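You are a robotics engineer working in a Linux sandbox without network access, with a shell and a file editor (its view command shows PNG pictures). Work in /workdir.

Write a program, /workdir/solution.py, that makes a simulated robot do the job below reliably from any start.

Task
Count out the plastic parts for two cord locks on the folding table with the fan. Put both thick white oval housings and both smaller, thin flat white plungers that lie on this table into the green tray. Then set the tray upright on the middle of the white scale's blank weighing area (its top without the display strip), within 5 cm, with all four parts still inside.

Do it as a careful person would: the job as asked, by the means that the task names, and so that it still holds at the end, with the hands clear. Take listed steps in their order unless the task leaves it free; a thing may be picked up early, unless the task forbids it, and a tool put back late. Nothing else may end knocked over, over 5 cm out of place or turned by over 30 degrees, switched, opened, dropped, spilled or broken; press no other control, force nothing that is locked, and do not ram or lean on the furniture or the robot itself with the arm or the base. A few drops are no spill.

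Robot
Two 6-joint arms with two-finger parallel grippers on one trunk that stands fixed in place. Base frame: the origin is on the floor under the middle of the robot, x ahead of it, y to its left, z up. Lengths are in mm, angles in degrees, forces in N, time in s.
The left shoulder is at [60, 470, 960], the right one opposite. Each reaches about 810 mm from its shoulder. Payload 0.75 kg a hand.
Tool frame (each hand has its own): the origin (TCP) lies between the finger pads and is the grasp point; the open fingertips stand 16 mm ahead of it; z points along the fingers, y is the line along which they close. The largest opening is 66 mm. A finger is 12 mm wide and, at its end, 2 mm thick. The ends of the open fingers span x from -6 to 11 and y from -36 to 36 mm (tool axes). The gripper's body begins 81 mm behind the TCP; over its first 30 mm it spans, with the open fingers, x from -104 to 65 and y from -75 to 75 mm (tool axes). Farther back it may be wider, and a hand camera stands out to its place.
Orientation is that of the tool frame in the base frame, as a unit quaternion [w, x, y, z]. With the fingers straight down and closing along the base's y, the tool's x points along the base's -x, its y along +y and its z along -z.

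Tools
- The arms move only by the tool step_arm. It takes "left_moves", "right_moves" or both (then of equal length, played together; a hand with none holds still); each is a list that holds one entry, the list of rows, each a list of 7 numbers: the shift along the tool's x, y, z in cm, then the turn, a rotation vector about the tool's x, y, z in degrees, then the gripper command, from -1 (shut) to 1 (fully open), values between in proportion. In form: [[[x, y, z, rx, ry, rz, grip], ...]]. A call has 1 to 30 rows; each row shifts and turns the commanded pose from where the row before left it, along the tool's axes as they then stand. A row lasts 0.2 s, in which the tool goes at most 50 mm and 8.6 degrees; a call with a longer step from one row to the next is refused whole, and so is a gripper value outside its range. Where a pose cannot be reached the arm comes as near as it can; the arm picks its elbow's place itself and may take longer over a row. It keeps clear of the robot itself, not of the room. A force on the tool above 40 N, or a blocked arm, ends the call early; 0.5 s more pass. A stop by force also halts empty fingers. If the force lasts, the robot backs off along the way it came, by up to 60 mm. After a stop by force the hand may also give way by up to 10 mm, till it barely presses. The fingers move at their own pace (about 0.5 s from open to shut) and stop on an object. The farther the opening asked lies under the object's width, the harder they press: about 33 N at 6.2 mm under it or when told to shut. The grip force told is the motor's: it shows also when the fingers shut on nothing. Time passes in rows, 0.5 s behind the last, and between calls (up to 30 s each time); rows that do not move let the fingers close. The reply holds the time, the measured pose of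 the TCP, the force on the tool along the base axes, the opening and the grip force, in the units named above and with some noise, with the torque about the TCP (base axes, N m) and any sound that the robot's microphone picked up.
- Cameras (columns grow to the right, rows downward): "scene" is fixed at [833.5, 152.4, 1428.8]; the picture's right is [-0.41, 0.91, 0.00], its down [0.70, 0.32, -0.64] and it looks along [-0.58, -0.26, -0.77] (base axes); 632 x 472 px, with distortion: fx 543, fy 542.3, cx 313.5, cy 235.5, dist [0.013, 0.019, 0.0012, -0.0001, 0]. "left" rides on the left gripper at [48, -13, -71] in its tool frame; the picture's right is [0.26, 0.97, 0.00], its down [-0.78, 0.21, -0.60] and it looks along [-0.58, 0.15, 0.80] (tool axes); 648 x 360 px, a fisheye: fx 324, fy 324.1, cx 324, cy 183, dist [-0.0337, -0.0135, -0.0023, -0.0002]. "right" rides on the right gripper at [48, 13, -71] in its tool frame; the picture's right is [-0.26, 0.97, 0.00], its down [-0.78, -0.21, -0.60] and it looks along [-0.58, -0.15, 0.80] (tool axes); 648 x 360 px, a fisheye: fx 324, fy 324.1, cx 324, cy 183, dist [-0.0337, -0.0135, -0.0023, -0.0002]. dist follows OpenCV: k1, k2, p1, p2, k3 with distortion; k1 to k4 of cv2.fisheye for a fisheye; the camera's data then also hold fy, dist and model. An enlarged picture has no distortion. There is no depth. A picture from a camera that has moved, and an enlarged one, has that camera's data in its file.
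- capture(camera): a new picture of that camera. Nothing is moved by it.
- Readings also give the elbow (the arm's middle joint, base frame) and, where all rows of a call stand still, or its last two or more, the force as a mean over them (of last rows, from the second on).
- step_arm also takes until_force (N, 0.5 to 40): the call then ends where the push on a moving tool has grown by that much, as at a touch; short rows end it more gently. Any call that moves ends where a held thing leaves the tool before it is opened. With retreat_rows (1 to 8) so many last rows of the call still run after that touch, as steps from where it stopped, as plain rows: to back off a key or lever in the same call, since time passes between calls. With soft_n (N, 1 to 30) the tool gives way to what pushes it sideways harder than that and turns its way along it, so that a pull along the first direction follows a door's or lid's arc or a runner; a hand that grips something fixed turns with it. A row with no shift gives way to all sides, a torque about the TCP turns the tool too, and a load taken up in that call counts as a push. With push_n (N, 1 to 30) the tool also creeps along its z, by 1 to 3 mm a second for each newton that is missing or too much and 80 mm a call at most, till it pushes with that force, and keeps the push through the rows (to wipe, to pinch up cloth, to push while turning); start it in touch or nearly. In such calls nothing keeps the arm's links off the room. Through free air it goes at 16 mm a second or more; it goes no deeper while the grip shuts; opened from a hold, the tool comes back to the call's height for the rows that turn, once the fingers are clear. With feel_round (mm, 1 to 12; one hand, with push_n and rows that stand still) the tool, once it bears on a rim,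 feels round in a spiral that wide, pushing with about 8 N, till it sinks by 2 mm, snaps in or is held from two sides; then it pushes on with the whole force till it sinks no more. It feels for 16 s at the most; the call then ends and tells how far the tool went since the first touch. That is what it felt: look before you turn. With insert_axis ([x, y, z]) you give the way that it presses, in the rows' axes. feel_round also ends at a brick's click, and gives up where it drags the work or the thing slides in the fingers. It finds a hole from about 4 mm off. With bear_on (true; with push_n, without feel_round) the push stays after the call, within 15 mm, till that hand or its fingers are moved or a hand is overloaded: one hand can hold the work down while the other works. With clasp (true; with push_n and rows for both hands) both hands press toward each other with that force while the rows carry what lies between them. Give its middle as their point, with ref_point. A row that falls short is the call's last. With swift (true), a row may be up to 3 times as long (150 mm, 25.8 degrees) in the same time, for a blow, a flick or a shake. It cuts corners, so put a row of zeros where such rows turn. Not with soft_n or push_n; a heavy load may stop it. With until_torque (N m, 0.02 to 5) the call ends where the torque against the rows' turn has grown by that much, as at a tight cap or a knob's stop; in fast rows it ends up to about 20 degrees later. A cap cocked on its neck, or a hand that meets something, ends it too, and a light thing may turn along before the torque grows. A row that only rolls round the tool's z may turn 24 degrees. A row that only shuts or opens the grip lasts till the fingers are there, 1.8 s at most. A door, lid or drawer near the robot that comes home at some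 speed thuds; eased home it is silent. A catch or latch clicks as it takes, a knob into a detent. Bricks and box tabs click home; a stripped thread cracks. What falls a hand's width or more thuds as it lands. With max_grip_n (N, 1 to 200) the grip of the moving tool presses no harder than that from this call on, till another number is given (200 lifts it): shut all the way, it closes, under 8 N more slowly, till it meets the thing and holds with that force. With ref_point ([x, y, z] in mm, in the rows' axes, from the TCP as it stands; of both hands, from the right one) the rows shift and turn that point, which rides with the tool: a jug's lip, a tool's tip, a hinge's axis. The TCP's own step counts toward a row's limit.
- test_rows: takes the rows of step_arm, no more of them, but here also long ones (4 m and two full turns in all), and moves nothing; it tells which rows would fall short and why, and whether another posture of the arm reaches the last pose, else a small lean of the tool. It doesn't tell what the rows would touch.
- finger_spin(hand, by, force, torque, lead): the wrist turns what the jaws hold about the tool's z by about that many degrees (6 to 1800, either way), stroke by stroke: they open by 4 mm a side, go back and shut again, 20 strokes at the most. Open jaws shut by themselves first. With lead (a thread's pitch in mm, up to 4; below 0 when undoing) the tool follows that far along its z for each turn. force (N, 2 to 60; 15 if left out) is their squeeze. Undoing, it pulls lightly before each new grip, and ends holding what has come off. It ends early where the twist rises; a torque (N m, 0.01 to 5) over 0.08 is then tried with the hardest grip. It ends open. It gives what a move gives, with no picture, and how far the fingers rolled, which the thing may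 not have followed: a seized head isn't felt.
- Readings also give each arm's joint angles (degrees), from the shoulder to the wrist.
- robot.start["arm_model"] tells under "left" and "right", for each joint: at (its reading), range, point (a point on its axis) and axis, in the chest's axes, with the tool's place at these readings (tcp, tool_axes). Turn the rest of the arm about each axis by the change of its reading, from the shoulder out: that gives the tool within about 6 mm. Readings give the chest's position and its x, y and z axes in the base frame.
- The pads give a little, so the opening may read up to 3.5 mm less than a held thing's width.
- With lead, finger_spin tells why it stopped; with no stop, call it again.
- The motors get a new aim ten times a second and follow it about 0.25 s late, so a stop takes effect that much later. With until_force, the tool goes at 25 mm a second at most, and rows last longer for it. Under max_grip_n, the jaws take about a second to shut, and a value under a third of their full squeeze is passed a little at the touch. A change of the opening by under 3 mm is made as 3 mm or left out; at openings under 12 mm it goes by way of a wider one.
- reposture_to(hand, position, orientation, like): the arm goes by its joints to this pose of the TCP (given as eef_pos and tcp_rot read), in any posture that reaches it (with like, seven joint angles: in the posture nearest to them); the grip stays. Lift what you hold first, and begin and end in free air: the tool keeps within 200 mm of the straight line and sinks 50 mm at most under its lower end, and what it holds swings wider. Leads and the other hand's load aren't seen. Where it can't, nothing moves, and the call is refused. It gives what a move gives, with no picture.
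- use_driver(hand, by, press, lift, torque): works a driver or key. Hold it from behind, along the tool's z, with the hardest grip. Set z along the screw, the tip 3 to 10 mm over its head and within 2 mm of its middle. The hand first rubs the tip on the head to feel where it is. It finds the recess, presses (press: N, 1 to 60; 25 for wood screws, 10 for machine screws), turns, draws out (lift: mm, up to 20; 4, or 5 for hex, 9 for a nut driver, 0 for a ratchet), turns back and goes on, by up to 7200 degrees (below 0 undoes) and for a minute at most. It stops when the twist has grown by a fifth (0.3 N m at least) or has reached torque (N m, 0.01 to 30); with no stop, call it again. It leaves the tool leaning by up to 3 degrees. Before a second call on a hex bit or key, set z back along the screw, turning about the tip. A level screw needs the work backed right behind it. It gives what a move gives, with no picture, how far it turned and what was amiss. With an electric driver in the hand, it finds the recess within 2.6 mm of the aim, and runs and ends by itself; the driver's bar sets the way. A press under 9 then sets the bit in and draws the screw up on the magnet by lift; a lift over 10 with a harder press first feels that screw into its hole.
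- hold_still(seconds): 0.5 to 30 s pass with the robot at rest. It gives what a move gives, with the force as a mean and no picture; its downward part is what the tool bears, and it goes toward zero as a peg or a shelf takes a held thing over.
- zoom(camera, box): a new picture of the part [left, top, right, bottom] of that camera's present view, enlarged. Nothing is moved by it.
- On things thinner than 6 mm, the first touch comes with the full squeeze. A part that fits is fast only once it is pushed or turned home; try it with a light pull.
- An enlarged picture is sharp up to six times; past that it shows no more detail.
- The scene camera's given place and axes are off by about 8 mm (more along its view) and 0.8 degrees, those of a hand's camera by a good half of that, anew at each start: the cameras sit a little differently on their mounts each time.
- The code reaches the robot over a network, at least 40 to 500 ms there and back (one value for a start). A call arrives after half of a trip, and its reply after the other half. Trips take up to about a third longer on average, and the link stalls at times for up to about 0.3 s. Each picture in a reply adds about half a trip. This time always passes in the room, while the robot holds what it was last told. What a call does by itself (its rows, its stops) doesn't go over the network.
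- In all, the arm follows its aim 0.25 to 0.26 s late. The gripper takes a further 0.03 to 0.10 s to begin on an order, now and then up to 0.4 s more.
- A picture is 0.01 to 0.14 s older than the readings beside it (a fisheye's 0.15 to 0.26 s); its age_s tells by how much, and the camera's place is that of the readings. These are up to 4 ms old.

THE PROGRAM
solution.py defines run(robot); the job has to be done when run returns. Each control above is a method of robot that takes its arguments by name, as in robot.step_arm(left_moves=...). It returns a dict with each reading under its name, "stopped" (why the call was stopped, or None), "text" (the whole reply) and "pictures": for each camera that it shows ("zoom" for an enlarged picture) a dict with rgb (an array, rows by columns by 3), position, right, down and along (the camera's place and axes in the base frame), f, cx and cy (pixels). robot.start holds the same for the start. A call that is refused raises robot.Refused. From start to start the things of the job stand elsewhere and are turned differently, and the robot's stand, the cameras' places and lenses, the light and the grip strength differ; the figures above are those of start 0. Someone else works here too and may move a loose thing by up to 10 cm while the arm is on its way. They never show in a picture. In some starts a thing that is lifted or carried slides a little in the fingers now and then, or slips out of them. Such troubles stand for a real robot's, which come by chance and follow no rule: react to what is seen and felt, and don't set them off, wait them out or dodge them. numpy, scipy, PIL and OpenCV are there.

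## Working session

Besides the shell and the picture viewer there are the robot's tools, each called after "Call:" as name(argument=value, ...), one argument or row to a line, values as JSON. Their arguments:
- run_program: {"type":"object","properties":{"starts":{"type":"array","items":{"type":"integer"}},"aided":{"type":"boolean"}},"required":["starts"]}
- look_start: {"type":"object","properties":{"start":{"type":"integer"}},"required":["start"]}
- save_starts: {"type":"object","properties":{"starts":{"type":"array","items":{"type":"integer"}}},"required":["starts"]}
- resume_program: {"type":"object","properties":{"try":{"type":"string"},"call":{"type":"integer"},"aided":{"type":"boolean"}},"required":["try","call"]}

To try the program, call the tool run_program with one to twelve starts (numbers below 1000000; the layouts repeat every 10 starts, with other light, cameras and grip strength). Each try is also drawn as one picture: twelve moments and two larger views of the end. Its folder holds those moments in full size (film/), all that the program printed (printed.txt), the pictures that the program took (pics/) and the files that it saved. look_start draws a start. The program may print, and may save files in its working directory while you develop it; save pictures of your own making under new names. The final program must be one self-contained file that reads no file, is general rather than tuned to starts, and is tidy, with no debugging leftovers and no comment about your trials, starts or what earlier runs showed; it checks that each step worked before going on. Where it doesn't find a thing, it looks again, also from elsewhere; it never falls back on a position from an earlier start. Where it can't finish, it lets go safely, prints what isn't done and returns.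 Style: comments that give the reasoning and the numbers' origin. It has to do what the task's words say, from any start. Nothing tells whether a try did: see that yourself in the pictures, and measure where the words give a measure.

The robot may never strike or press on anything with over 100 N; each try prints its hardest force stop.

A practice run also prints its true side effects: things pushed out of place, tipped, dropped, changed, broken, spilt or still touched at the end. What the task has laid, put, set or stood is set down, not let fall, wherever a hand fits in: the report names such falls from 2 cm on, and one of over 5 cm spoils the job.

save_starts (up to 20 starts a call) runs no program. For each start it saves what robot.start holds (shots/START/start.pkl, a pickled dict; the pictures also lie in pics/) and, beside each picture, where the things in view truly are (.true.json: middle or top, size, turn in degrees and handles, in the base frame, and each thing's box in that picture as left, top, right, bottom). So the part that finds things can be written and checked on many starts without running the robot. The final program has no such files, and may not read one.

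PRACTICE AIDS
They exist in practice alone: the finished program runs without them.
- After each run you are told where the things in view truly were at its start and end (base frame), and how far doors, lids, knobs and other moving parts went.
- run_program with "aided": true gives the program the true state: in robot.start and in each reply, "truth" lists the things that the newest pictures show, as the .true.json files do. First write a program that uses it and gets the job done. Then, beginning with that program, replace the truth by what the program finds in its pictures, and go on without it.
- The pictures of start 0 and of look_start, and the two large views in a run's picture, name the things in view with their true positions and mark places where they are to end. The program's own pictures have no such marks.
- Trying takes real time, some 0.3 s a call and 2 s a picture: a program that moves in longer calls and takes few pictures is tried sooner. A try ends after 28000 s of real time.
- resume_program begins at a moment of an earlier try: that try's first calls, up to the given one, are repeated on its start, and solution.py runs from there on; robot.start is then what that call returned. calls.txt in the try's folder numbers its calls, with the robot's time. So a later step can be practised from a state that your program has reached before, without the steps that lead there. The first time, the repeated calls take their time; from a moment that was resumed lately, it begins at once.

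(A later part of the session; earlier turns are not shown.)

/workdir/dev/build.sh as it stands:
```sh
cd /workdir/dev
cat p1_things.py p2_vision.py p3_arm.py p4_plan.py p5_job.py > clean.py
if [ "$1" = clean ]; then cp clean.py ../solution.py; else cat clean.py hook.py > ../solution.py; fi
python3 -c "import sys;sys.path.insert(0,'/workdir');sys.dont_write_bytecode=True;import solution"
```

Call:
run_program(
  starts=[300,301,303,305,308,309],
  aided=true,
)

```text
start 300: the program ran to its end; ended at 596 s after 396 calls; force stops 0; side effects: none; picture: runs/033_start300/film.png
truly, at the start (base frame, mm): cord lock housing middle [292.0, 39.0, 704.0], turned 64.0 degrees; pass tray top [441.0, -23.0, 704.0], turned -3.0 degrees; cord lock plunger middle [380.0, -124.0, 702.0], turned 107.0 degrees; cord lock housing middle [434.0, -146.0, 704.0], turned -153.0 degrees; cord lock plunger middle [336.0, 1.0, 702.0], turned -138.0 degrees; green parts tray middle [441.0, -23.0, 717.0], turned -3.0 degrees; kitchen scale pan top [488.0, 190.0, 718.0], turned -90.0 degrees; kitchen scale tare button middle [384.0, 135.0, 719.0], slid to -0.0 (shut 0.0, open 2.0); kitchen scale middle [470.0, 190.0, 709.0], turned -90.0 degrees; desk fan vanes middle [696.0, -206.0, 965.0], turned to -0.0 degrees (shut 0.0, open 180.0); beaker of tea middle [400.0, -450.0, 753.0], turned -90.0 degrees; spray bottle trigger middle [406.0, -564.0, 925.0], turned to -0.0 degrees (shut 0.0, open 20.0); desk fan middle [689.0, -165.0, 899.0], turned 10.0 degrees; desk fan speed dial middle [701.0, -234.0, 747.0], turned to 0.0 degrees (shut 0.0, open 120.0); folding table middle [549.0, -201.0, 350.0], turned -84.0 degrees
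truly, at the end (base frame, mm): cord lock housing middle [519.0, 182.0, 726.0], turned 20.0 degrees; pass tray top [492.0, 187.0, 722.0], turned -6.0 degrees; cord lock plunger middle [519.0, 158.0, 724.0], turned 163.0 degrees; cord lock housing middle [477.0, 181.0, 726.0], turned -114.0 degrees; cord lock plunger middle [439.0, 159.0, 724.0], turned -136.0 degrees; green parts tray middle [492.0, 187.0, 735.0], turned -6.0 degrees; kitchen scale pan top [488.0, 190.0, 718.0], turned -90.0 degrees; beaker of tea middle [400.0, -450.0, 753.0], turned -90.0 degrees; kitchen scale tare button middle [384.0, 135.0, 719.0], slid to -0.0 (shut 0.0, open 2.0); kitchen scale middle [470.0, 190.0, 709.0], turned -90.0 degrees; spray bottle middle [410.0, -600.0, 835.0], turned -84.0 degrees; desk fan vanes middle [696.0, -206.0, 965.0], turned to 0.0 degrees (shut 0.0, open 180.0); folding table middle [549.0, -201.0, 350.0], turned -84.0 degrees
truly, parts that move: kitchen scale tare button slides from 0 (shut) to 2 (open) mm: -0 at the start, -0 to -0 on the way, -0 at the end; desk fan vanes turns from 0 (shut) to 180 (open) degrees: -0 at the start, -0 to -0 on the way, 0 at the end; spray bottle trigger turns from 0 (shut) to 20 (open) degrees: -0 at the start, -0 to -0 on the way, -0 at the end; desk fan speed dial turns from 0 (shut) to 120 (open) degrees: 0 at the start, 0 to 0 on the way, 0 at the end
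test: tray let go at 0.45
Setback: test: tray gone
Done: the tray stands on the scale with the four parts in it.
calls 396 pics 136 sim 596 real 880 cpu 72

start 301: the program ran to its end; ended at 678 s after 578 calls; force stops 0; side effects: none; picture: runs/033_start301/film.png
truly, at the start (base frame, mm): cord lock housing middle [269.0, 103.0, 704.0], turned -44.0 degrees; pass tray top [401.0, -37.0, 704.0], turned -2.0 degrees; cord lock plunger middle [354.0, -261.0, 702.0], turned 69.0 degrees; cord lock housing middle [366.0, -358.0, 704.0], turned 97.0 degrees; cord lock plunger middle [329.0, -210.0, 702.0], turned 76.0 degrees; green parts tray middle [401.0, -37.0, 717.0], turned -2.0 degrees; kitchen scale pan top [488.0, 140.0, 718.0], turned -90.0 degrees; beaker of tea middle [400.0, -500.0, 753.0], turned -90.0 degrees; kitchen scale tare button middle [384.0, 85.0, 719.0], slid to -0.0 (shut 0.0, open 2.0); desk fan vanes middle [696.0, -256.0, 965.0], turned to -0.0 degrees (shut 0.0, open 180.0); kitchen scale middle [470.0, 140.0, 709.0], turned -90.0 degrees; spray bottle trigger middle [406.0, -614.0, 925.0], turned to -0.0 degrees (shut 0.0, open 20.0); desk fan middle [689.0, -215.0, 899.0], turned 10.0 degrees; folding table middle [550.0, -251.0, 350.0], turned -84.0 degrees; desk fan speed dial middle [701.0, -284.0, 747.0], turned to 0.0 degrees (shut 0.0, open 120.0); spray bottle middle [410.0, -650.0, 835.0], turned -84.0 degrees
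truly, at the end (base frame, mm): cord lock housing middle [459.0, 110.0, 726.0], turned 7.0 degrees; pass tray top [496.0, 149.0, 722.0], turned 0.0 degrees; cord lock plunger middle [491.0, 123.0, 724.0], turned 177.0 degrees; cord lock housing middle [515.0, 114.0, 726.0], turned -118.0 degrees; cord lock plunger middle [489.0, 109.0, 724.0], turned -176.0 degrees; green parts tray middle [496.0, 149.0, 735.0], turned 0.0 degrees; kitchen scale pan top [488.0, 140.0, 718.0], turned -90.0 degrees; beaker of tea middle [400.0, -500.0, 753.0], turned -90.0 degrees; kitchen scale tare button middle [384.0, 85.0, 719.0], slid to -0.0 (shut 0.0, open 2.0); spray bottle trigger middle [406.0, -614.0, 925.0], turned to -0.0 degrees (shut 0.0, open 20.0); kitchen scale middle [470.0, 140.0, 709.0], turned -90.0 degrees; spray bottle middle [410.0, -650.0, 835.0], turned -84.0 degrees; desk fan vanes middle [696.0, -256.0, 965.0], turned to 0.0 degrees (shut 0.0, open 180.0); folding table middle [550.0, -251.0, 350.0], turned -84.0 degrees
truly, parts that move: kitchen scale tare button slides from 0 (shut) to 2 (open) mm: -0 at the start, -0 to -0 on the way, -0 at the end; desk fan vanes turns from 0 (shut) to 180 (open) degrees: -0 at the start, -0 to -0 on the way, 0 at the end; spray bottle trigger turns from 0 (shut) to 20 (open) degrees: -0 at the start, -0 to -0 on the way, -0 at the end; desk fan speed dial turns from 0 (shut) to 120 (open) degrees: 0 at the start, 0 to 0 on the way, 0 at the end
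test: tray let go at 0.55
Setback: test: tray gone
Done: the tray stands on the scale with the four parts in it.
calls 578 pics 259 sim 678 real 1018 cpu 136

start 303: the program ran to its end; ended at 672 s after 515 calls; force stops 0; side effects: none; picture: runs/033_start303/film.png
truly, at the start (base frame, mm): cord lock housing middle [325.0, 29.0, 704.0], turned -1.0 degrees; pass tray top [442.0, 2.0, 704.0], turned 179.0 degrees; cord lock plunger middle [387.0, -212.0, 702.0], turned 133.0 degrees; cord lock housing middle [383.0, -131.0, 704.0], turned 106.0 degrees; cord lock plunger middle [325.0, 12.0, 702.0], turned -179.0 degrees; green parts tray middle [442.0, 2.0, 717.0], turned 179.0 degrees; kitchen scale pan top [488.0, 190.0, 718.0], turned -90.0 degrees; kitchen scale tare button middle [384.0, 135.0, 719.0], slid to -0.0 (shut 0.0, open 2.0); kitchen scale middle [470.0, 190.0, 709.0], turned -90.0 degrees; desk fan vanes middle [696.0, -206.0, 965.0], turned to -0.0 degrees (shut 0.0, open 180.0); beaker of tea middle [400.0, -450.0, 753.0], turned -90.0 degrees; desk fan middle [689.0, -165.0, 899.0], turned 10.0 degrees; spray bottle trigger middle [406.0, -564.0, 925.0], turned to -0.0 degrees (shut 0.0, open 20.0); desk fan speed dial middle [701.0, -234.0, 747.0], turned to 0.0 degrees (shut 0.0, open 120.0); folding table middle [549.0, -201.0, 350.0], turned -84.0 degrees
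truly, at the end (base frame, mm): cord lock housing middle [449.0, 155.0, 726.0], turned -84.0 degrees; pass tray top [498.0, 187.0, 722.0], turned 177.0 degrees; cord lock plunger middle [467.0, 144.0, 731.0], turned -4.0 degrees; cord lock housing middle [501.0, 152.0, 726.0], turned 61.0 degrees; cord lock plunger middle [519.0, 148.0, 724.0], turned -93.0 degrees; green parts tray middle [498.0, 187.0, 735.0], turned 177.0 degrees; kitchen scale pan top [488.0, 190.0, 718.0], turned -90.0 degrees; beaker of tea middle [400.0, -450.0, 753.0], turned -90.0 degrees; kitchen scale tare button middle [384.0, 135.0, 719.0], slid to -0.0 (shut 0.0, open 2.0); kitchen scale middle [470.0, 190.0, 709.0], turned -90.0 degrees; spray bottle middle [410.0, -600.0, 835.0], turned -84.0 degrees; desk fan vanes middle [696.0, -206.0, 965.0], turned to 0.0 degrees (shut 0.0, open 180.0); folding table middle [549.0, -201.0, 350.0], turned -84.0 degrees
truly, parts that move: kitchen scale tare button slides from 0 (shut) to 2 (open) mm: -0 at the start, -0 to -0 on the way, -0 at the end; desk fan vanes turns from 0 (shut) to 180 (open) degrees: -0 at the start, -0 to -0 on the way, 0 at the end; spray bottle trigger turns from 0 (shut) to 20 (open) degrees: -0 at the start, -0 to -0 on the way, -0 at the end; desk fan speed dial turns from 0 (shut) to 120 (open) degrees: 0 at the start, 0 to 0 on the way, 0 at the end
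test: tray let go at 0.45
Setback: test: tray gone
Done: the tray stands on the scale with the four parts in it.
calls 515 pics 221 sim 672 real 968 cpu 109

start 305: the program ran to its end; ended at 531 s after 413 calls; force stops 0; side effects: none; picture: runs/033_start305/film.png
truly, at the start (base frame, mm): cord lock housing middle [301.0, 93.0, 704.0], turned 81.0 degrees; pass tray top [464.0, -31.0, 704.0], turned 86.0 degrees; cord lock plunger middle [358.0, -184.0, 702.0], turned -86.0 degrees; cord lock housing middle [453.0, -153.0, 704.0], turned -128.0 degrees; cord lock plunger middle [387.0, -53.0, 702.0], turned 59.0 degrees; green parts tray middle [464.0, -31.0, 717.0], turned 86.0 degrees; kitchen scale pan top [488.0, 190.0, 718.0], turned -90.0 degrees; kitchen scale tare button middle [384.0, 135.0, 719.0], slid to -0.0 (shut 0.0, open 2.0); kitchen scale middle [470.0, 190.0, 709.0], turned -90.0 degrees; desk fan vanes middle [696.0, -206.0, 965.0], turned to -0.0 degrees (shut 0.0, open 180.0); beaker of tea middle [400.0, -450.0, 753.0], turned -90.0 degrees; spray bottle trigger middle [406.0, -564.0, 925.0], turned to -0.0 degrees (shut 0.0, open 20.0); desk fan middle [689.0, -165.0, 899.0], turned 10.0 degrees; desk fan speed dial middle [701.0, -234.0, 747.0], turned to 0.0 degrees (shut 0.0, open 120.0); folding table middle [549.0, -201.0, 350.0], turned -84.0 degrees
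truly, at the end (base frame, mm): cord lock housing middle [470.0, 132.0, 726.0], turned -3.0 degrees; pass tray top [496.0, 185.0, 722.0], turned 86.0 degrees; cord lock plunger middle [509.0, 185.0, 724.0], turned -50.0 degrees; cord lock housing middle [510.0, 160.0, 726.0], turned -135.0 degrees; cord lock plunger middle [495.0, 130.0, 724.0], turned 179.0 degrees; green parts tray middle [496.0, 185.0, 735.0], turned 86.0 degrees; kitchen scale pan top [488.0, 190.0, 718.0], turned -90.0 degrees; beaker of tea middle [400.0, -450.0, 753.0], turned -90.0 degrees; kitchen scale tare button middle [384.0, 135.0, 719.0], slid to -0.0 (shut 0.0, open 2.0); spray bottle trigger middle [406.0, -564.0, 925.0], turned to -0.0 degrees (shut 0.0, open 20.0); kitchen scale middle [470.0, 190.0, 709.0], turned -90.0 degrees; spray bottle middle [410.0, -600.0, 835.0], turned -84.0 degrees; desk fan vanes middle [696.0, -206.0, 965.0], turned to 0.0 degrees (shut 0.0, open 180.0); folding table middle [549.0, -201.0, 350.0], turned -84.0 degrees
truly, parts that move: kitchen scale tare button slides from 0 (shut) to 2 (open) mm: -0 at the start, -0 to -0 on the way, -0 at the end; desk fan vanes turns from 0 (shut) to 180 (open) degrees: -0 at the start, -0 to -0 on the way, 0 at the end; spray bottle trigger turns from 0 (shut) to 20 (open) degrees: -0 at the start, -0 to -0 on the way, -0 at the end; desk fan speed dial turns from 0 (shut) to 120 (open) degrees: 0 at the start, 0 to 0 on the way, 0 at the end
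test: tray let go at 0.62
Setback: test: tray gone
Done: the tray stands on the scale with the four parts in it.
calls 413 pics 143 sim 531 real 833 cpu 69

start 308: the program ran to its end; ended at 579 s after 474 calls; force stops 0; side effects: none; picture: runs/033_start308/film.png
truly, at the start (base frame, mm): cord lock housing middle [437.0, 114.0, 704.0], turned -158.0 degrees; pass tray top [478.0, -2.0, 704.0], turned -90.0 degrees; cord lock plunger middle [404.0, -185.0, 702.0], turned 65.0 degrees; cord lock housing middle [476.0, -195.0, 704.0], turned 137.0 degrees; cord lock plunger middle [368.0, -30.0, 702.0], turned -102.0 degrees; green parts tray middle [478.0, -2.0, 717.0], turned -90.0 degrees; kitchen scale pan top [538.0, 240.0, 718.0], turned -90.0 degrees; kitchen scale tare button middle [434.0, 185.0, 719.0], slid to -0.0 (shut 0.0, open 2.0); kitchen scale middle [520.0, 240.0, 709.0], turned -90.0 degrees; beaker of tea middle [450.0, -400.0, 753.0], turned -90.0 degrees; desk fan vanes middle [746.0, -156.0, 965.0], turned to -0.0 degrees (shut 0.0, open 180.0); spray bottle trigger middle [456.0, -514.0, 925.0], turned to -0.0 degrees (shut 0.0, open 20.0); desk fan middle [739.0, -115.0, 899.0], turned 10.0 degrees; folding table middle [600.0, -151.0, 350.0], turned -84.0 degrees; desk fan speed dial middle [751.0, -184.0, 747.0], turned to 0.0 degrees (shut 0.0, open 120.0); spray bottle middle [460.0, -550.0, 835.0], turned -84.0 degrees
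truly, at the end (base frame, mm): cord lock housing middle [526.0, 243.0, 726.0], turned 101.0 degrees; pass tray top [541.0, 237.0, 722.0], turned -90.0 degrees; cord lock plunger middle [547.0, 227.0, 724.0], turned 138.0 degrees; cord lock housing middle [570.0, 186.0, 730.0], turned 71.0 degrees; cord lock plunger middle [553.0, 260.0, 724.0], turned -59.0 degrees; green parts tray middle [541.0, 237.0, 735.0], turned -90.0 degrees; kitchen scale pan top [538.0, 240.0, 718.0], turned -90.0 degrees; beaker of tea middle [450.0, -400.0, 753.0], turned -90.0 degrees; kitchen scale tare button middle [434.0, 185.0, 719.0], slid to -0.0 (shut 0.0, open 2.0); kitchen scale middle [520.0, 240.0, 709.0], turned -90.0 degrees; spray bottle middle [460.0, -550.0, 835.0], turned -84.0 degrees
truly, parts that move: kitchen scale tare button slides from 0 (shut) to 2 (open) mm: -0 at the start, -0 to -0 on the way, -0 at the end; desk fan vanes turns from 0 (shut) to 180 (open) degrees: -0 at the start, -0 to -0 on the way, 0 at the end; spray bottle trigger turns from 0 (shut) to 20 (open) degrees: -0 at the start, -0 to -0 on the way, -0 at the end; desk fan speed dial turns from 0 (shut) to 120 (open) degrees: 0 at the start, 0 to 0 on the way, 0 at the end
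Setback: stopped in row 3 (right hand): the held thing left the tool; the commanded pose is now the measured one
Setback: stopped in row 6 (left hand): the held thing left the tool; the commanded pose is now the measured one
test: tray let go at 0.55
Setback: test: tray gone
Done: the tray stands on the scale with the four parts in it.
calls 474 pics 163 sim 579 real 870 cpu 99

start 309: the program ran to its end; ended at 972 s after 687 calls; force stops 0; side effects: none; picture: runs/033_start309/film.png
truly, at the start (base frame, mm): cord lock housing middle [292.0, 128.0, 704.0], turned 44.0 degrees; pass tray top [432.0, 34.0, 704.0], turned 69.0 degrees; cord lock plunger middle [387.0, -109.0, 702.0], turned 104.0 degrees; cord lock housing middle [509.0, -177.0, 704.0], turned -32.0 degrees; cord lock plunger middle [393.0, 161.0, 702.0], turned -42.0 degrees; green parts tray middle [432.0, 34.0, 717.0], turned 69.0 degrees; kitchen scale pan top [488.0, 290.0, 718.0], turned -90.0 degrees; kitchen scale tare button middle [384.0, 235.0, 719.0], slid to -0.0 (shut 0.0, open 2.0); kitchen scale middle [470.0, 290.0, 709.0], turned -90.0 degrees; beaker of tea middle [400.0, -350.0, 753.0], turned -90.0 degrees; desk fan vanes middle [696.0, -106.0, 965.0], turned to -0.0 degrees (shut 0.0, open 180.0); spray bottle trigger middle [406.0, -464.0, 925.0], turned to -0.0 degrees (shut 0.0, open 20.0); desk fan middle [689.0, -65.0, 899.0], turned 10.0 degrees; folding table middle [550.0, -101.0, 350.0], turned -84.0 degrees; desk fan speed dial middle [701.0, -134.0, 747.0], turned to 0.0 degrees (shut 0.0, open 120.0); spray bottle middle [410.0, -500.0, 835.0], turned -84.0 degrees
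truly, at the end (base frame, mm): cord lock housing middle [480.0, 240.0, 728.0], turned 45.0 degrees; pass tray top [494.0, 289.0, 722.0], turned 81.0 degrees; cord lock plunger middle [494.0, 234.0, 724.0], turned 177.0 degrees; cord lock housing middle [516.0, 235.0, 726.0], turned -105.0 degrees; cord lock plunger middle [485.0, 305.0, 724.0], turned 81.0 degrees; green parts tray middle [494.0, 289.0, 735.0], turned 81.0 degrees; kitchen scale pan top [488.0, 290.0, 718.0], turned -90.0 degrees; beaker of tea middle [400.0, -350.0, 753.0], turned -90.0 degrees; kitchen scale tare button middle [384.0, 235.0, 719.0], slid to -0.0 (shut 0.0, open 2.0); spray bottle middle [410.0, -500.0, 835.0], turned -84.0 degrees; kitchen scale middle [470.0, 290.0, 709.0], turned -90.0 degrees
truly, parts that move: kitchen scale tare button slides from 0 (shut) to 2 (open) mm: -0 at the start, -0 to -0 on the way, -0 at the end; desk fan vanes turns from 0 (shut) to 180 (open) degrees: -0 at the start, -0 to -0 on the way, 0 at the end; spray bottle trigger turns from 0 (shut) to 20 (open) degrees: -0 at the start, -0 to -0 on the way, -0 at the end; desk fan speed dial turns from 0 (shut) to 120 (open) degrees: 0 at the start, 0 to 0 on the way, 0 at the end
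Setback: stopped in row 3 (right hand): the held thing left the tool; the commanded pose is now the measured one
Setback: stopped in row 4 (right hand): the held thing left the tool; the commanded pose is now the measured one
test: tray let go at 0.62
Setback: test: tray gone
Setback: no part lies where one was seen
Setback: no part lies where one was seen
Done: the tray stands on the scale with the four parts in it.
calls 687 pics 330 sim 972 real 1406 cpu 203
```

```bash
cd /workdir/dev && mkdir -p bak33 && cp p*.py bak33/ && sh build.sh clean && cp clean.py bak33/ && echo "leftovers:"; grep -n -i "hook\|stress\|truth\|open(\|_log\|test" /workdir/solution.py; echo "end of leftovers"; cmp clean.py ../solution.py && md5sum ../solution.py && wc -l ../solution.py; python3 -m pyflakes ../solution.py 2>&1 | head
```

```text
leftovers:
695:        """Four rows and the 0.5 s after them cover the fingers' slowest way and their latest start."""
972:            # The middle of a long wall gives the tray's weight the shortest lever. A hold near a corner or
end of leftovers
b5fc1e683dd666b88b53855adf7449e7  ../solution.py
1454 ../solution.py
python3.13: No module named pyflakes
```

Call:
run_program(
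  starts=[400,401,402,403,404,405,406,407,408,409],
)

```text
start 400: the program ran to its end; ended at 371 s after 344 calls; force stops 0; side effects: none; picture: runs/034_start400/film.png
truly, at the start (base frame, mm): cord lock housing middle [292.0, 39.0, 704.0], turned 64.0 degrees; pass tray top [441.0, -23.0, 704.0], turned -3.0 degrees; cord lock plunger middle [380.0, -124.0, 702.0], turned 107.0 degrees; cord lock housing middle [434.0, -146.0, 704.0], turned -153.0 degrees; cord lock plunger middle [336.0, 1.0, 702.0], turned -138.0 degrees; green parts tray middle [441.0, -23.0, 717.0], turned -3.0 degrees; kitchen scale pan top [488.0, 190.0, 718.0], turned -90.0 degrees; kitchen scale tare button middle [384.0, 135.0, 719.0], slid to -0.0 (shut 0.0, open 2.0); desk fan vanes middle [696.0, -206.0, 965.0], turned to -0.0 degrees (shut 0.0, open 180.0); desk fan middle [689.0, -165.0, 899.0], turned 10.0 degrees; kitchen scale middle [470.0, 190.0, 709.0], turned -90.0 degrees; beaker of tea middle [400.0, -450.0, 753.0], turned -90.0 degrees; desk fan speed dial middle [701.0, -234.0, 747.0], turned to 0.0 degrees (shut 0.0, open 120.0); folding table middle [549.0, -201.0, 350.0], turned -84.0 degrees; spray bottle middle [410.0, -600.0, 835.0], turned -84.0 degrees; dish cloth middle [671.0, -491.0, 701.0], its own corners [[505.0, -344.0, 701.0], [524.0, -646.0, 702.0], [827.0, -633.0, 701.0], [809.0, -331.0, 703.0]], 100% lying open
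truly, at the end (base frame, mm): cord lock housing middle [516.0, 188.0, 726.0], turned 48.0 degrees; pass tray top [490.0, 177.0, 722.0], turned -4.0 degrees; cord lock plunger middle [489.0, 190.0, 724.0], turned 168.0 degrees; cord lock housing middle [457.0, 164.0, 726.0], turned -103.0 degrees; cord lock plunger middle [487.0, 168.0, 724.0], turned -173.0 degrees; green parts tray middle [490.0, 177.0, 735.0], turned -4.0 degrees; kitchen scale pan top [488.0, 190.0, 718.0], turned -90.0 degrees; beaker of tea middle [400.0, -450.0, 753.0], turned -90.0 degrees; kitchen scale tare button middle [384.0, 135.0, 719.0], slid to -0.0 (shut 0.0, open 2.0); kitchen scale middle [470.0, 190.0, 709.0], turned -90.0 degrees; desk fan vanes middle [696.0, -206.0, 965.0], turned to 0.0 degrees (shut 0.0, open 180.0); folding table middle [549.0, -201.0, 350.0], turned -84.0 degrees
truly, parts that move: kitchen scale tare button slides from 0 (shut) to 2 (open) mm: -0 at the start, -0 to -0 on the way, -0 at the end; desk fan vanes turns from 0 (shut) to 180 (open) degrees: -0 at the start, -0 to -0 on the way, 0 at the end; desk fan speed dial turns from 0 (shut) to 120 (open) degrees: 0 at the start, 0 to 0 on the way, 0 at the end; spray bottle trigger turns from 0 (shut) to 20 (open) degrees: -0 at the start, -0 to -0 on the way, -0 at the end
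Done: the tray stands on the scale with the four parts in it.

start 401: the program ran to its end; ended at 1202 s after 933 calls; force stops 0; side effects: none; picture: runs/034_start401/film.png
truly, at the start (base frame, mm): cord lock housing middle [269.0, 103.0, 704.0], turned -44.0 degrees; pass tray top [401.0, -37.0, 704.0], turned -2.0 degrees; cord lock plunger middle [354.0, -261.0, 702.0], turned 69.0 degrees; cord lock housing middle [366.0, -358.0, 704.0], turned 97.0 degrees; cord lock plunger middle [329.0, -210.0, 702.0], turned 76.0 degrees; green parts tray middle [401.0, -37.0, 717.0], turned -2.0 degrees; kitchen scale pan top [488.0, 140.0, 718.0], turned -90.0 degrees; kitchen scale tare button middle [384.0, 85.0, 719.0], slid to -0.0 (shut 0.0, open 2.0); desk fan vanes middle [696.0, -256.0, 965.0], turned to -0.0 degrees (shut 0.0, open 180.0); kitchen scale middle [470.0, 140.0, 709.0], turned -90.0 degrees; beaker of tea middle [400.0, -500.0, 753.0], turned -90.0 degrees; desk fan middle [689.0, -215.0, 899.0], turned 10.0 degrees; spray bottle trigger middle [406.0, -614.0, 925.0], turned to -0.0 degrees (shut 0.0, open 20.0); desk fan speed dial middle [701.0, -284.0, 747.0], turned to 0.0 degrees (shut 0.0, open 120.0); folding table middle [550.0, -251.0, 350.0], turned -84.0 degrees; spray bottle middle [410.0, -650.0, 835.0], turned -84.0 degrees
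truly, at the end (base frame, mm): cord lock housing middle [505.0, 129.0, 726.0], turned -55.0 degrees; pass tray top [501.0, 145.0, 722.0], turned -4.0 degrees; cord lock plunger middle [530.0, 157.0, 724.0], turned 140.0 degrees; cord lock housing middle [474.0, 129.0, 730.0], turned 159.0 degrees; cord lock plunger middle [475.0, 164.0, 724.0], turned 178.0 degrees; green parts tray middle [501.0, 145.0, 735.0], turned -4.0 degrees; kitchen scale pan top [488.0, 140.0, 718.0], turned -90.0 degrees; beaker of tea middle [400.0, -500.0, 753.0], turned -90.0 degrees; kitchen scale tare button middle [384.0, 85.0, 719.0], slid to -0.0 (shut 0.0, open 2.0); spray bottle trigger middle [406.0, -614.0, 925.0], turned to -0.0 degrees (shut 0.0, open 20.0); kitchen scale middle [470.0, 140.0, 709.0], turned -90.0 degrees; spray bottle middle [410.0, -650.0, 835.0], turned -84.0 degrees; folding table middle [550.0, -251.0, 350.0], turned -84.0 degrees; desk fan vanes middle [696.0, -256.0, 965.0], turned to 0.0 degrees (shut 0.0, open 180.0)
truly, parts that move: kitchen scale tare button slides from 0 (shut) to 2 (open) mm: -0 at the start, -0 to -0 on the way, -0 at the end; desk fan vanes turns from 0 (shut) to 180 (open) degrees: -0 at the start, -0 to -0 on the way, 0 at the end; spray bottle trigger turns from 0 (shut) to 20 (open) degrees: -0 at the start, -0 to -0 on the way, -0 at the end; desk fan speed dial turns from 0 (shut) to 120 (open) degrees: 0 at the start, 0 to 0 on the way, 0 at the end
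Setback: stopped in row 3 (right hand): the held thing left the tool; the commanded pose is now the measured one
Setback: no part lies where one was seen
Setback: no part lies where one was seen
Setback: a part is nowhere to be seen
Setback: no part lies where one was seen
Setback: no part lies where one was seen
Setback: a part is nowhere to be seen
Setback: no part lies where one was seen
Setback: the part no longer lies as it did
Setback: no part lies where one was seen
Setback: no part lies where one was seen
Setback: a part is nowhere to be seen
Done: the tray stands on the scale with the four parts in it.

start 402: the program ran to its end; ended at 549 s after 372 calls; force stops 0; side effects: none; picture: runs/034_start402/film.png
truly, at the start (base frame, mm): cord lock housing middle [276.0, -88.0, 704.0], turned -84.0 degrees; pass tray top [463.0, -114.0, 704.0], turned -85.0 degrees; cord lock plunger middle [378.0, -62.0, 702.0], turned 173.0 degrees; cord lock housing middle [344.0, -206.0, 704.0], turned -66.0 degrees; cord lock plunger middle [357.0, -161.0, 702.0], turned 165.0 degrees; green parts tray middle [463.0, -114.0, 717.0], turned -85.0 degrees; kitchen scale pan top [488.0, 140.0, 718.0], turned -90.0 degrees; kitchen scale tare button middle [384.0, 85.0, 719.0], slid to -0.0 (shut 0.0, open 2.0); kitchen scale middle [470.0, 140.0, 709.0], turned -90.0 degrees; desk fan vanes middle [696.0, -256.0, 965.0], turned to -0.0 degrees (shut 0.0, open 180.0); desk fan middle [689.0, -215.0, 899.0], turned 10.0 degrees; beaker of tea middle [400.0, -500.0, 753.0], turned -90.0 degrees; spray bottle trigger middle [406.0, -614.0, 925.0], turned to -0.0 degrees (shut 0.0, open 20.0); folding table middle [549.0, -251.0, 350.0], turned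 -84.0 degrees; desk fan speed dial middle [701.0, -284.0, 747.0], turned to 0.0 degrees (shut 0.0, open 120.0)
truly, at the end (base frame, mm): cord lock housing middle [460.0, 121.0, 726.0], turned -82.0 degrees; pass tray top [485.0, 119.0, 722.0], turned -86.0 degrees; cord lock plunger middle [466.0, 172.0, 724.0], turned -174.0 degrees; cord lock housing middle [484.0, 99.0, 726.0], turned -115.0 degrees; cord lock plunger middle [494.0, 125.0, 724.0], turned 128.0 degrees; green parts tray middle [485.0, 119.0, 735.0], turned -86.0 degrees; kitchen scale pan top [488.0, 140.0, 718.0], turned -90.0 degrees; beaker of tea middle [400.0, -500.0, 753.0], turned -90.0 degrees; kitchen scale tare button middle [384.0, 85.0, 719.0], slid to -0.0 (shut 0.0, open 2.0); spray bottle trigger middle [406.0, -614.0, 925.0], turned to -0.0 degrees (shut 0.0, open 20.0); kitchen scale middle [470.0, 140.0, 709.0], turned -90.0 degrees; spray bottle middle [410.0, -650.0, 835.0], turned -84.0 degrees; desk fan vanes middle [696.0, -256.0, 965.0], turned to 0.0 degrees (shut 0.0, open 180.0); folding table middle [549.0, -251.0, 350.0], turned -84.0 degrees
truly, parts that move: kitchen scale tare button slides from 0 (shut) to 2 (open) mm: -0 at the start, -0 to -0 on the way, -0 at the end; desk fan vanes turns from 0 (shut) to 180 (open) degrees: -0 at the start, -0 to -0 on the way, 0 at the end; spray bottle trigger turns from 0 (shut) to 20 (open) degrees: -0 at the start, -0 to -0 on the way, -0 at the end; desk fan speed dial turns from 0 (shut) to 120 (open) degrees: 0 at the start, 0 to 0 on the way, 0 at the end
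Done: the tray stands on the scale with the four parts in it.

start 403: the program ran to its end; ended at 512 s after 403 calls; force stops 0; side effects: cord lock plunger was let fall 4 cm into its place; picture: runs/034_start403/film.png
truly, at the start (base frame, mm): cord lock housing middle [325.0, 29.0, 704.0], turned -1.0 degrees; pass tray top [442.0, 2.0, 704.0], turned 179.0 degrees; cord lock plunger middle [387.0, -212.0, 702.0], turned 133.0 degrees; cord lock housing middle [383.0, -131.0, 704.0], turned 106.0 degrees; cord lock plunger middle [325.0, 12.0, 702.0], turned -179.0 degrees; green parts tray middle [442.0, 2.0, 717.0], turned 179.0 degrees; kitchen scale pan top [488.0, 190.0, 718.0], turned -90.0 degrees; kitchen scale tare button middle [384.0, 135.0, 719.0], slid to -0.0 (shut 0.0, open 2.0); kitchen scale middle [470.0, 190.0, 709.0], turned -90.0 degrees; desk fan vanes middle [696.0, -206.0, 965.0], turned to -0.0 degrees (shut 0.0, open 180.0); beaker of tea middle [400.0, -450.0, 753.0], turned -90.0 degrees; spray bottle trigger middle [406.0, -564.0, 925.0], turned to -0.0 degrees (shut 0.0, open 20.0); desk fan middle [689.0, -165.0, 899.0], turned 10.0 degrees; folding table middle [549.0, -201.0, 350.0], turned -84.0 degrees; desk fan speed dial middle [701.0, -234.0, 747.0], turned to 0.0 degrees (shut 0.0, open 120.0); spray bottle middle [410.0, -600.0, 835.0], turned -84.0 degrees
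truly, at the end (base frame, mm): cord lock housing middle [517.0, 173.0, 726.0], turned 80.0 degrees; pass tray top [487.0, 173.0, 722.0], turned 179.0 degrees; cord lock plunger middle [463.0, 157.0, 724.0], turned 174.0 degrees; cord lock housing middle [491.0, 189.0, 726.0], turned 54.0 degrees; cord lock plunger middle [441.0, 168.0, 724.0], turned -146.0 degrees; green parts tray middle [487.0, 173.0, 735.0], turned 179.0 degrees; kitchen scale pan top [488.0, 191.0, 718.0], turned -90.0 degrees; beaker of tea middle [400.0, -450.0, 753.0], turned -90.0 degrees; kitchen scale tare button middle [384.0, 135.0, 719.0], slid to -0.0 (shut 0.0, open 2.0); kitchen scale middle [470.0, 191.0, 709.0], turned -90.0 degrees; desk fan vanes middle [696.0, -206.0, 965.0], turned to 0.0 degrees (shut 0.0, open 180.0); folding table middle [549.0, -201.0, 350.0], turned -84.0 degrees
truly, parts that move: kitchen scale tare button slides from 0 (shut) to 2 (open) mm: -0 at the start, -0 to -0 on the way, -0 at the end; desk fan vanes turns from 0 (shut) to 180 (open) degrees: -0 at the start, -0 to -0 on the way, 0 at the end; spray bottle trigger turns from 0 (shut) to 20 (open) degrees: -0 at the start, -0 to -0 on the way, -0 at the end; desk fan speed dial turns from 0 (shut) to 120 (open) degrees: 0 at the start, 0 to 0 on the way, 0 at the end
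Setback: stopped in row 1 (left hand): the held thing left the tool; the commanded pose is now the measured one
Done: the tray stands on the scale with the four parts in it.

start 404: the program ran to its end; ended at 450 s after 359 calls; force stops 0; side effects: none; picture: runs/034_start404/film.png
truly, at the start (base frame, mm): cord lock housing middle [266.0, 125.0, 704.0], turned 155.0 degrees; pass tray top [407.0, -51.0, 704.0], turned 84.0 degrees; cord lock plunger middle [383.0, -186.0, 702.0], turned 166.0 degrees; cord lock housing middle [312.0, -162.0, 704.0], turned -1.0 degrees; cord lock plunger middle [308.0, -49.0, 702.0], turned -58.0 degrees; green parts tray middle [407.0, -51.0, 717.0], turned 84.0 degrees; kitchen scale pan top [438.0, 140.0, 718.0], turned -90.0 degrees; desk fan vanes middle [646.0, -256.0, 965.0], turned to -0.0 degrees (shut 0.0, open 180.0); kitchen scale middle [420.0, 140.0, 709.0], turned -90.0 degrees; kitchen scale tare button middle [334.0, 85.0, 719.0], slid to -0.0 (shut 0.0, open 2.0); desk fan middle [639.0, -215.0, 899.0], turned 10.0 degrees; desk fan speed dial middle [651.0, -284.0, 747.0], turned to 0.0 degrees (shut 0.0, open 120.0); beaker of tea middle [350.0, -500.0, 753.0], turned -90.0 degrees; folding table middle [499.0, -251.0, 350.0], turned -84.0 degrees; spray bottle trigger middle [356.0, -614.0, 925.0], turned to -0.0 degrees (shut 0.0, open 20.0); spray bottle middle [360.0, -650.0, 835.0], turned -84.0 degrees
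truly, at the end (base frame, mm): cord lock housing middle [475.0, 136.0, 726.0], turned 126.0 degrees; pass tray top [445.0, 139.0, 722.0], turned 83.0 degrees; cord lock plunger middle [454.0, 114.0, 724.0], turned 178.0 degrees; cord lock housing middle [452.0, 169.0, 726.0], turned 80.0 degrees; cord lock plunger middle [430.0, 143.0, 724.0], turned -47.0 degrees; green parts tray middle [445.0, 139.0, 735.0], turned 83.0 degrees; kitchen scale pan top [438.0, 140.0, 718.0], turned -90.0 degrees; beaker of tea middle [350.0, -500.0, 753.0], turned -90.0 degrees; kitchen scale tare button middle [334.0, 85.0, 719.0], slid to -0.0 (shut 0.0, open 2.0); kitchen scale middle [420.0, 140.0, 709.0], turned -90.0 degrees; spray bottle trigger middle [356.0, -614.0, 925.0], turned to -0.0 degrees (shut 0.0, open 20.0); desk fan vanes middle [646.0, -256.0, 965.0], turned to 0.0 degrees (shut 0.0, open 180.0); spray bottle middle [360.0, -650.0, 835.0], turned -84.0 degrees; folding table middle [499.0, -251.0, 350.0], turned -84.0 degrees; desk fan middle [639.0, -215.0, 899.0], turned 10.0 degrees; desk fan speed dial middle [651.0, -284.0, 747.0], turned to 0.0 degrees (shut 0.0, open 120.0)
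truly, parts that move: desk fan vanes turns from 0 (shut) to 180 (open) degrees: -0 at the start, -0 to -0 on the way, 0 at the end; kitchen scale tare button slides from 0 (shut) to 2 (open) mm: -0 at the start, -0 to -0 on the way, -0 at the end; desk fan speed dial turns from 0 (shut) to 120 (open) degrees: 0 at the start, 0 to 0 on the way, 0 at the end; spray bottle trigger turns from 0 (shut) to 20 (open) degrees: -0 at the start, -0 to -0 on the way, -0 at the end
Done: the tray stands on the scale with the four parts in it.

start 405: the program ran to its end; ended at 401 s after 349 calls; force stops 0; side effects: none; picture: runs/034_start405/film.png
truly, at the start (base frame, mm): cord lock housing middle [301.0, 93.0, 704.0], turned 81.0 degrees; pass tray top [464.0, -31.0, 704.0], turned 86.0 degrees; cord lock plunger middle [358.0, -184.0, 702.0], turned -86.0 degrees; cord lock housing middle [453.0, -153.0, 704.0], turned -128.0 degrees; cord lock plunger middle [387.0, -53.0, 702.0], turned 59.0 degrees; green parts tray middle [464.0, -31.0, 717.0], turned 86.0 degrees; kitchen scale pan top [488.0, 190.0, 718.0], turned -90.0 degrees; kitchen scale tare button middle [384.0, 135.0, 719.0], slid to -0.0 (shut 0.0, open 2.0); kitchen scale middle [470.0, 190.0, 709.0], turned -90.0 degrees; beaker of tea middle [400.0, -450.0, 753.0], turned -90.0 degrees; desk fan vanes middle [696.0, -206.0, 965.0], turned to -0.0 degrees (shut 0.0, open 180.0); desk fan middle [689.0, -165.0, 899.0], turned 10.0 degrees; folding table middle [549.0, -201.0, 350.0], turned -84.0 degrees; spray bottle trigger middle [406.0, -564.0, 925.0], turned to -0.0 degrees (shut 0.0, open 20.0); desk fan speed dial middle [701.0, -234.0, 747.0], turned to 0.0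 degrees (shut 0.0, open 120.0); spray bottle middle [410.0, -600.0, 835.0], turned -84.0 degrees
truly, at the end (base frame, mm): cord lock housing middle [491.0, 205.0, 726.0], turned 76.0 degrees; pass tray top [483.0, 181.0, 722.0], turned 86.0 degrees; cord lock plunger middle [483.0, 151.0, 724.0], turned -18.0 degrees; cord lock housing middle [499.0, 178.0, 726.0], turned -165.0 degrees; cord lock plunger middle [470.0, 185.0, 724.0], turned 107.0 degrees; green parts tray middle [483.0, 181.0, 735.0], turned 86.0 degrees; kitchen scale pan top [488.0, 190.0, 718.0], turned -90.0 degrees; beaker of tea middle [400.0, -450.0, 753.0], turned -90.0 degrees; kitchen scale tare button middle [384.0, 135.0, 719.0], slid to -0.0 (shut 0.0, open 2.0); kitchen scale middle [470.0, 190.0, 709.0], turned -90.0 degrees; desk fan vanes middle [696.0, -206.0, 965.0], turned to 0.0 degrees (shut 0.0, open 180.0); folding table middle [549.0, -201.0, 350.0], turned -84.0 degrees
truly, parts that move: kitchen scale tare button slides from 0 (shut) to 2 (open) mm: -0 at the start, -0 to -0 on the way, -0 at the end; desk fan vanes turns from 0 (shut) to 180 (open) degrees: -0 at the start, -0 to -0 on the way, 0 at the end; spray bottle trigger turns from 0 (shut) to 20 (open) degrees: -0 at the start, -0 to -0 on the way, -0 at the end; desk fan speed dial turns from 0 (shut) to 120 (open) degrees: 0 at the start, 0 to 0 on the way, 0 at the end
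Done: the tray stands on the scale with the four parts in it.

start 406: the program ran to its end; ended at 510 s after 390 calls; force stops 0; side effects: none; picture: runs/034_start406/film.png
truly, at the start (base frame, mm): cord lock housing middle [391.0, 27.0, 704.0], turned 169.0 degrees; pass tray top [500.0, -29.0, 704.0], turned -105.0 degrees; cord lock plunger middle [434.0, -169.0, 702.0], turned -17.0 degrees; cord lock housing middle [392.0, -279.0, 704.0], turned 36.0 degrees; cord lock plunger middle [383.0, -59.0, 702.0], turned 16.0 degrees; green parts tray middle [500.0, -29.0, 717.0], turned -105.0 degrees; kitchen scale pan top [538.0, 190.0, 718.0], turned -90.0 degrees; kitchen scale tare button middle [434.0, 135.0, 719.0], slid to -0.0 (shut 0.0, open 2.0); kitchen scale middle [520.0, 190.0, 709.0], turned -90.0 degrees; beaker of tea middle [450.0, -450.0, 753.0], turned -90.0 degrees; desk fan vanes middle [746.0, -206.0, 965.0], turned to -0.0 degrees (shut 0.0, open 180.0); spray bottle trigger middle [456.0, -564.0, 925.0], turned to -0.0 degrees (shut 0.0, open 20.0); desk fan middle [739.0, -165.0, 899.0], turned 10.0 degrees
truly, at the end (base frame, mm): cord lock housing middle [565.0, 189.0, 726.0], turned 131.0 degrees; pass tray top [553.0, 190.0, 722.0], turned -106.0 degrees; cord lock plunger middle [548.0, 218.0, 724.0], turned -17.0 degrees; cord lock housing middle [547.0, 167.0, 726.0], turned 70.0 degrees; cord lock plunger middle [576.0, 219.0, 724.0], turned -46.0 degrees; green parts tray middle [553.0, 190.0, 735.0], turned -106.0 degrees; kitchen scale pan top [538.0, 190.0, 718.0], turned -90.0 degrees; beaker of tea middle [450.0, -450.0, 753.0], turned -90.0 degrees; kitchen scale tare button middle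 [434.0, 135.0, 719.0], slid to -0.0 (shut 0.0, open 2.0); spray bottle trigger middle [456.0, -564.0, 925.0], turned to -0.0 degrees (shut 0.0, open 20.0); kitchen scale middle [520.0, 190.0, 709.0], turned -90.0 degrees; spray bottle middle [460.0, -600.0, 835.0], turned -84.0 degrees
truly, parts that move: kitchen scale tare button slides from 0 (shut) to 2 (open) mm: -0 at the start, -0 to -0 on the way, -0 at the end; desk fan vanes turns from 0 (shut) to 180 (open) degrees: -0 at the start, -0 to -0 on the way, 0 at the end; spray bottle trigger turns from 0 (shut) to 20 (open) degrees: -0 at the start, -0 to -0 on the way, -0 at the end; desk fan speed dial turns from 0 (shut) to 120 (open) degrees: 0 at the start, 0 to 0 on the way, 0 at the end
Done: the tray stands on the scale with the four parts in it.

start 407: the program ran to its end; ended at 439 s after 429 calls; force stops 0; side effects: none; picture: runs/034_start407/film.png
truly, at the start (base frame, mm): cord lock housing middle [279.0, -48.0, 704.0], turned 19.0 degrees; pass tray top [376.0, -74.0, 704.0], turned 95.0 degrees; cord lock plunger middle [326.0, -209.0, 702.0], turned 127.0 degrees; cord lock housing middle [432.0, -238.0, 704.0], turned -79.0 degrees; cord lock plunger middle [329.0, 30.0, 702.0], turned -83.0 degrees; green parts tray middle [376.0, -74.0, 717.0], turned 95.0 degrees; kitchen scale pan top [438.0, 190.0, 718.0], turned -90.0 degrees; kitchen scale tare button middle [334.0, 135.0, 719.0], slid to -0.0 (shut 0.0, open 2.0); kitchen scale middle [420.0, 190.0, 709.0], turned -90.0 degrees; desk fan vanes middle [646.0, -206.0, 965.0], turned to -0.0 degrees (shut 0.0, open 180.0); beaker of tea middle [350.0, -450.0, 753.0], turned -90.0 degrees; spray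 bottle trigger middle [356.0, -564.0, 925.0], turned to -0.0 degrees (shut 0.0, open 20.0); desk fan middle [639.0, -165.0, 899.0], turned 10.0 degrees; desk fan speed dial middle [651.0, -234.0, 747.0], turned to 0.0 degrees (shut 0.0, open 120.0); folding table middle [500.0, -201.0, 350.0], turned -84.0 degrees; spray bottle middle [360.0, -600.0, 835.0], turned -84.0 degrees
truly, at the end (base frame, mm): cord lock housing middle [439.0, 157.0, 726.0], turned 84.0 degrees; pass tray top [436.0, 183.0, 722.0], turned 96.0 degrees; cord lock plunger middle [436.0, 212.0, 724.0], turned 177.0 degrees; cord lock housing middle [422.0, 180.0, 726.0], turned -156.0 degrees; cord lock plunger middle [452.0, 188.0, 724.0], turned 31.0 degrees; green parts tray middle [436.0, 183.0, 735.0], turned 96.0 degrees; kitchen scale pan top [438.0, 191.0, 718.0], turned -90.0 degrees; beaker of tea middle [350.0, -450.0, 753.0], turned -90.0 degrees; kitchen scale tare button middle [334.0, 135.0, 719.0], slid to -0.0 (shut 0.0, open 2.0); spray bottle trigger middle [356.0, -564.0, 925.0], turned to -0.0 degrees (shut 0.0, open 20.0); kitchen scale middle [420.0, 191.0, 709.0], turned -90.0 degrees; spray bottle middle [360.0, -600.0, 835.0], turned -84.0 degrees; desk fan vanes middle [646.0, -206.0, 965.0], turned to 0.0 degrees (shut 0.0, open 180.0); folding table middle [500.0, -201.0, 350.0], turned -84.0 degrees; desk fan middle [639.0, -165.0, 899.0], turned 10.0 degrees; desk fan speed dial middle [651.0, -234.0, 747.0], turned to 0.0 degrees (shut 0.0, open 120.0)
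truly, parts that move: kitchen scale tare button slides from 0 (shut) to 2 (open) mm: -0 at the start, -0 to -0 on the way, -0 at the end; desk fan vanes turns from 0 (shut) to 180 (open) degrees: -0 at the start, -0 to -0 on the way, 0 at the end; spray bottle trigger turns from 0 (shut) to 20 (open) degrees: -0 at the start, -0 to -0 on the way, -0 at the end; desk fan speed dial turns from 0 (shut) to 120 (open) degrees: 0 at the start, 0 to 0 on the way, 0 at the end
Setback: stopped in row 3 (right hand): the held thing left the tool; the commanded pose is now the measured one
Setback: stopped in row 3 (right hand): the held thing left the tool; the commanded pose is now the measured one
Done: the tray stands on the scale with the four parts in it.

start 408: the program ran to its end; ended at 417 s after 358 calls; force stops 0; side effects: none; picture: runs/034_start408/film.png
truly, at the start (base frame, mm): cord lock housing middle [437.0, 114.0, 704.0], turned -158.0 degrees; pass tray top [478.0, -2.0, 704.0], turned -90.0 degrees; cord lock plunger middle [404.0, -185.0, 702.0], turned 65.0 degrees; cord lock housing middle [476.0, -195.0, 704.0], turned 137.0 degrees; cord lock plunger middle [368.0, -30.0, 702.0], turned -102.0 degrees; green parts tray middle [478.0, -2.0, 717.0], turned -90.0 degrees; kitchen scale pan top [538.0, 240.0, 718.0], turned -90.0 degrees; kitchen scale tare button middle [434.0, 185.0, 719.0], slid to -0.0 (shut 0.0, open 2.0); beaker of tea middle [450.0, -400.0, 753.0], turned -90.0 degrees; kitchen scale middle [520.0, 240.0, 709.0], turned -90.0 degrees; desk fan vanes middle [746.0, -156.0, 965.0], turned to -0.0 degrees (shut 0.0, open 180.0); desk fan middle [739.0, -115.0, 899.0], turned 10.0 degrees; spray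 bottle middle [460.0, -550.0, 835.0], turned -84.0 degrees; desk fan speed dial middle [751.0, -184.0, 747.0], turned to 0.0 degrees (shut 0.0, open 120.0); folding table middle [600.0, -151.0, 350.0], turned -84.0 degrees; dish cloth middle [721.0, -441.0, 701.0], its own corners [[555.0, -294.0, 701.0], [574.0, -596.0, 702.0], [877.0, -583.0, 701.0], [859.0, -281.0, 703.0]], 100% lying open
truly, at the end (base frame, mm): cord lock housing middle [560.0, 234.0, 726.0], turned -139.0 degrees; pass tray top [548.0, 237.0, 722.0], turned -90.0 degrees; cord lock plunger middle [548.0, 210.0, 724.0], turned 168.0 degrees; cord lock housing middle [567.0, 274.0, 726.0], turned 52.0 degrees; cord lock plunger middle [532.0, 262.0, 724.0], turned -81.0 degrees; green parts tray middle [548.0, 237.0, 735.0], turned -90.0 degrees; kitchen scale pan top [538.0, 240.0, 718.0], turned -90.0 degrees; spray bottle trigger middle [456.0, -514.0, 925.0], turned to -0.0 degrees (shut 0.0, open 20.0); beaker of tea middle [450.0, -400.0, 753.0], turned -90.0 degrees; kitchen scale tare button middle [434.0, 185.0, 719.0], slid to -0.0 (shut 0.0, open 2.0); kitchen scale middle [520.0, 240.0, 709.0], turned -90.0 degrees; spray bottle middle [460.0, -550.0, 835.0], turned -84.0 degrees
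truly, parts that move: kitchen scale tare button slides from 0 (shut) to 2 (open) mm: -0 at the start, -0 to -0 on the way, -0 at the end; desk fan vanes turns from 0 (shut) to 180 (open) degrees: -0 at the start, -0 to -0 on the way, 0 at the end; desk fan speed dial turns from 0 (shut) to 120 (open) degrees: 0 at the start, 0 to 0 on the way, 0 at the end; spray bottle trigger turns from 0 (shut) to 20 (open) degrees: -0 at the start, -0 to -0 on the way, -0 at the end
Done: the tray stands on the scale with the four parts in it.

start 409: the program ran to its end; ended at 420 s after 346 calls; force stops 0; side effects: none; picture: runs/034_start409/film.png
truly, at the start (base frame, mm): cord lock housing middle [292.0, 128.0, 704.0], turned 44.0 degrees; pass tray top [432.0, 34.0, 704.0], turned 69.0 degrees; cord lock plunger middle [387.0, -109.0, 702.0], turned 104.0 degrees; cord lock housing middle [509.0, -177.0, 704.0], turned -32.0 degrees; cord lock plunger middle [393.0, 161.0, 702.0], turned -42.0 degrees; green parts tray middle [432.0, 34.0, 717.0], turned 69.0 degrees; kitchen scale pan top [488.0, 290.0, 718.0], turned -90.0 degrees; kitchen scale tare button middle [384.0, 235.0, 719.0], slid to -0.0 (shut 0.0, open 2.0); beaker of tea middle [400.0, -350.0, 753.0], turned -90.0 degrees; kitchen scale middle [470.0, 290.0, 709.0], turned -90.0 degrees; spray bottle trigger middle [406.0, -464.0, 925.0], turned to -0.0 degrees (shut 0.0, open 20.0); desk fan vanes middle [696.0, -106.0, 965.0], turned to -0.0 degrees (shut 0.0, open 180.0); desk fan middle [689.0, -65.0, 899.0], turned 10.0 degrees; folding table middle [550.0, -101.0, 350.0], turned -84.0 degrees; desk fan speed dial middle [701.0, -134.0, 747.0], turned to 0.0 degrees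 (shut 0.0, open 120.0); spray bottle middle [410.0, -500.0, 835.0], turned -84.0 degrees
truly, at the end (base frame, mm): cord lock housing middle [511.0, 278.0, 726.0], turned -44.0 degrees; pass tray top [496.0, 287.0, 722.0], turned 70.0 degrees; cord lock plunger middle [501.0, 256.0, 724.0], turned 149.0 degrees; cord lock housing middle [484.0, 298.0, 726.0], turned 95.0 degrees; cord lock plunger middle [473.0, 262.0, 724.0], turned 69.0 degrees; green parts tray middle [496.0, 287.0, 735.0], turned 70.0 degrees; kitchen scale pan top [488.0, 290.0, 718.0], turned -90.0 degrees; spray bottle trigger middle [406.0, -464.0, 925.0], turned to -0.0 degrees (shut 0.0, open 20.0); beaker of tea middle [400.0, -350.0, 753.0], turned -90.0 degrees; kitchen scale tare button middle [384.0, 235.0, 719.0], slid to -0.0 (shut 0.0, open 2.0); spray bottle middle [410.0, -500.0, 835.0], turned -84.0 degrees; kitchen scale middle [470.0, 290.0, 709.0], turned -90.0 degrees
truly, parts that move: kitchen scale tare button slides from 0 (shut) to 2 (open) mm: -0 at the start, -0 to -0 on the way, -0 at the end; spray bottle trigger turns from 0 (shut) to 20 (open) degrees: -0 at the start, -0 to -0 on the way, -0 at the end; desk fan vanes turns from 0 (shut) to 180 (open) degrees: -0 at the start, -0 to -0 on the way, 0 at the end; desk fan speed dial turns from 0 (shut) to 120 (open) degrees: 0 at the start, 0 to 0 on the way, 0 at the end
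Done: the tray stands on the scale with the four parts in it.
```

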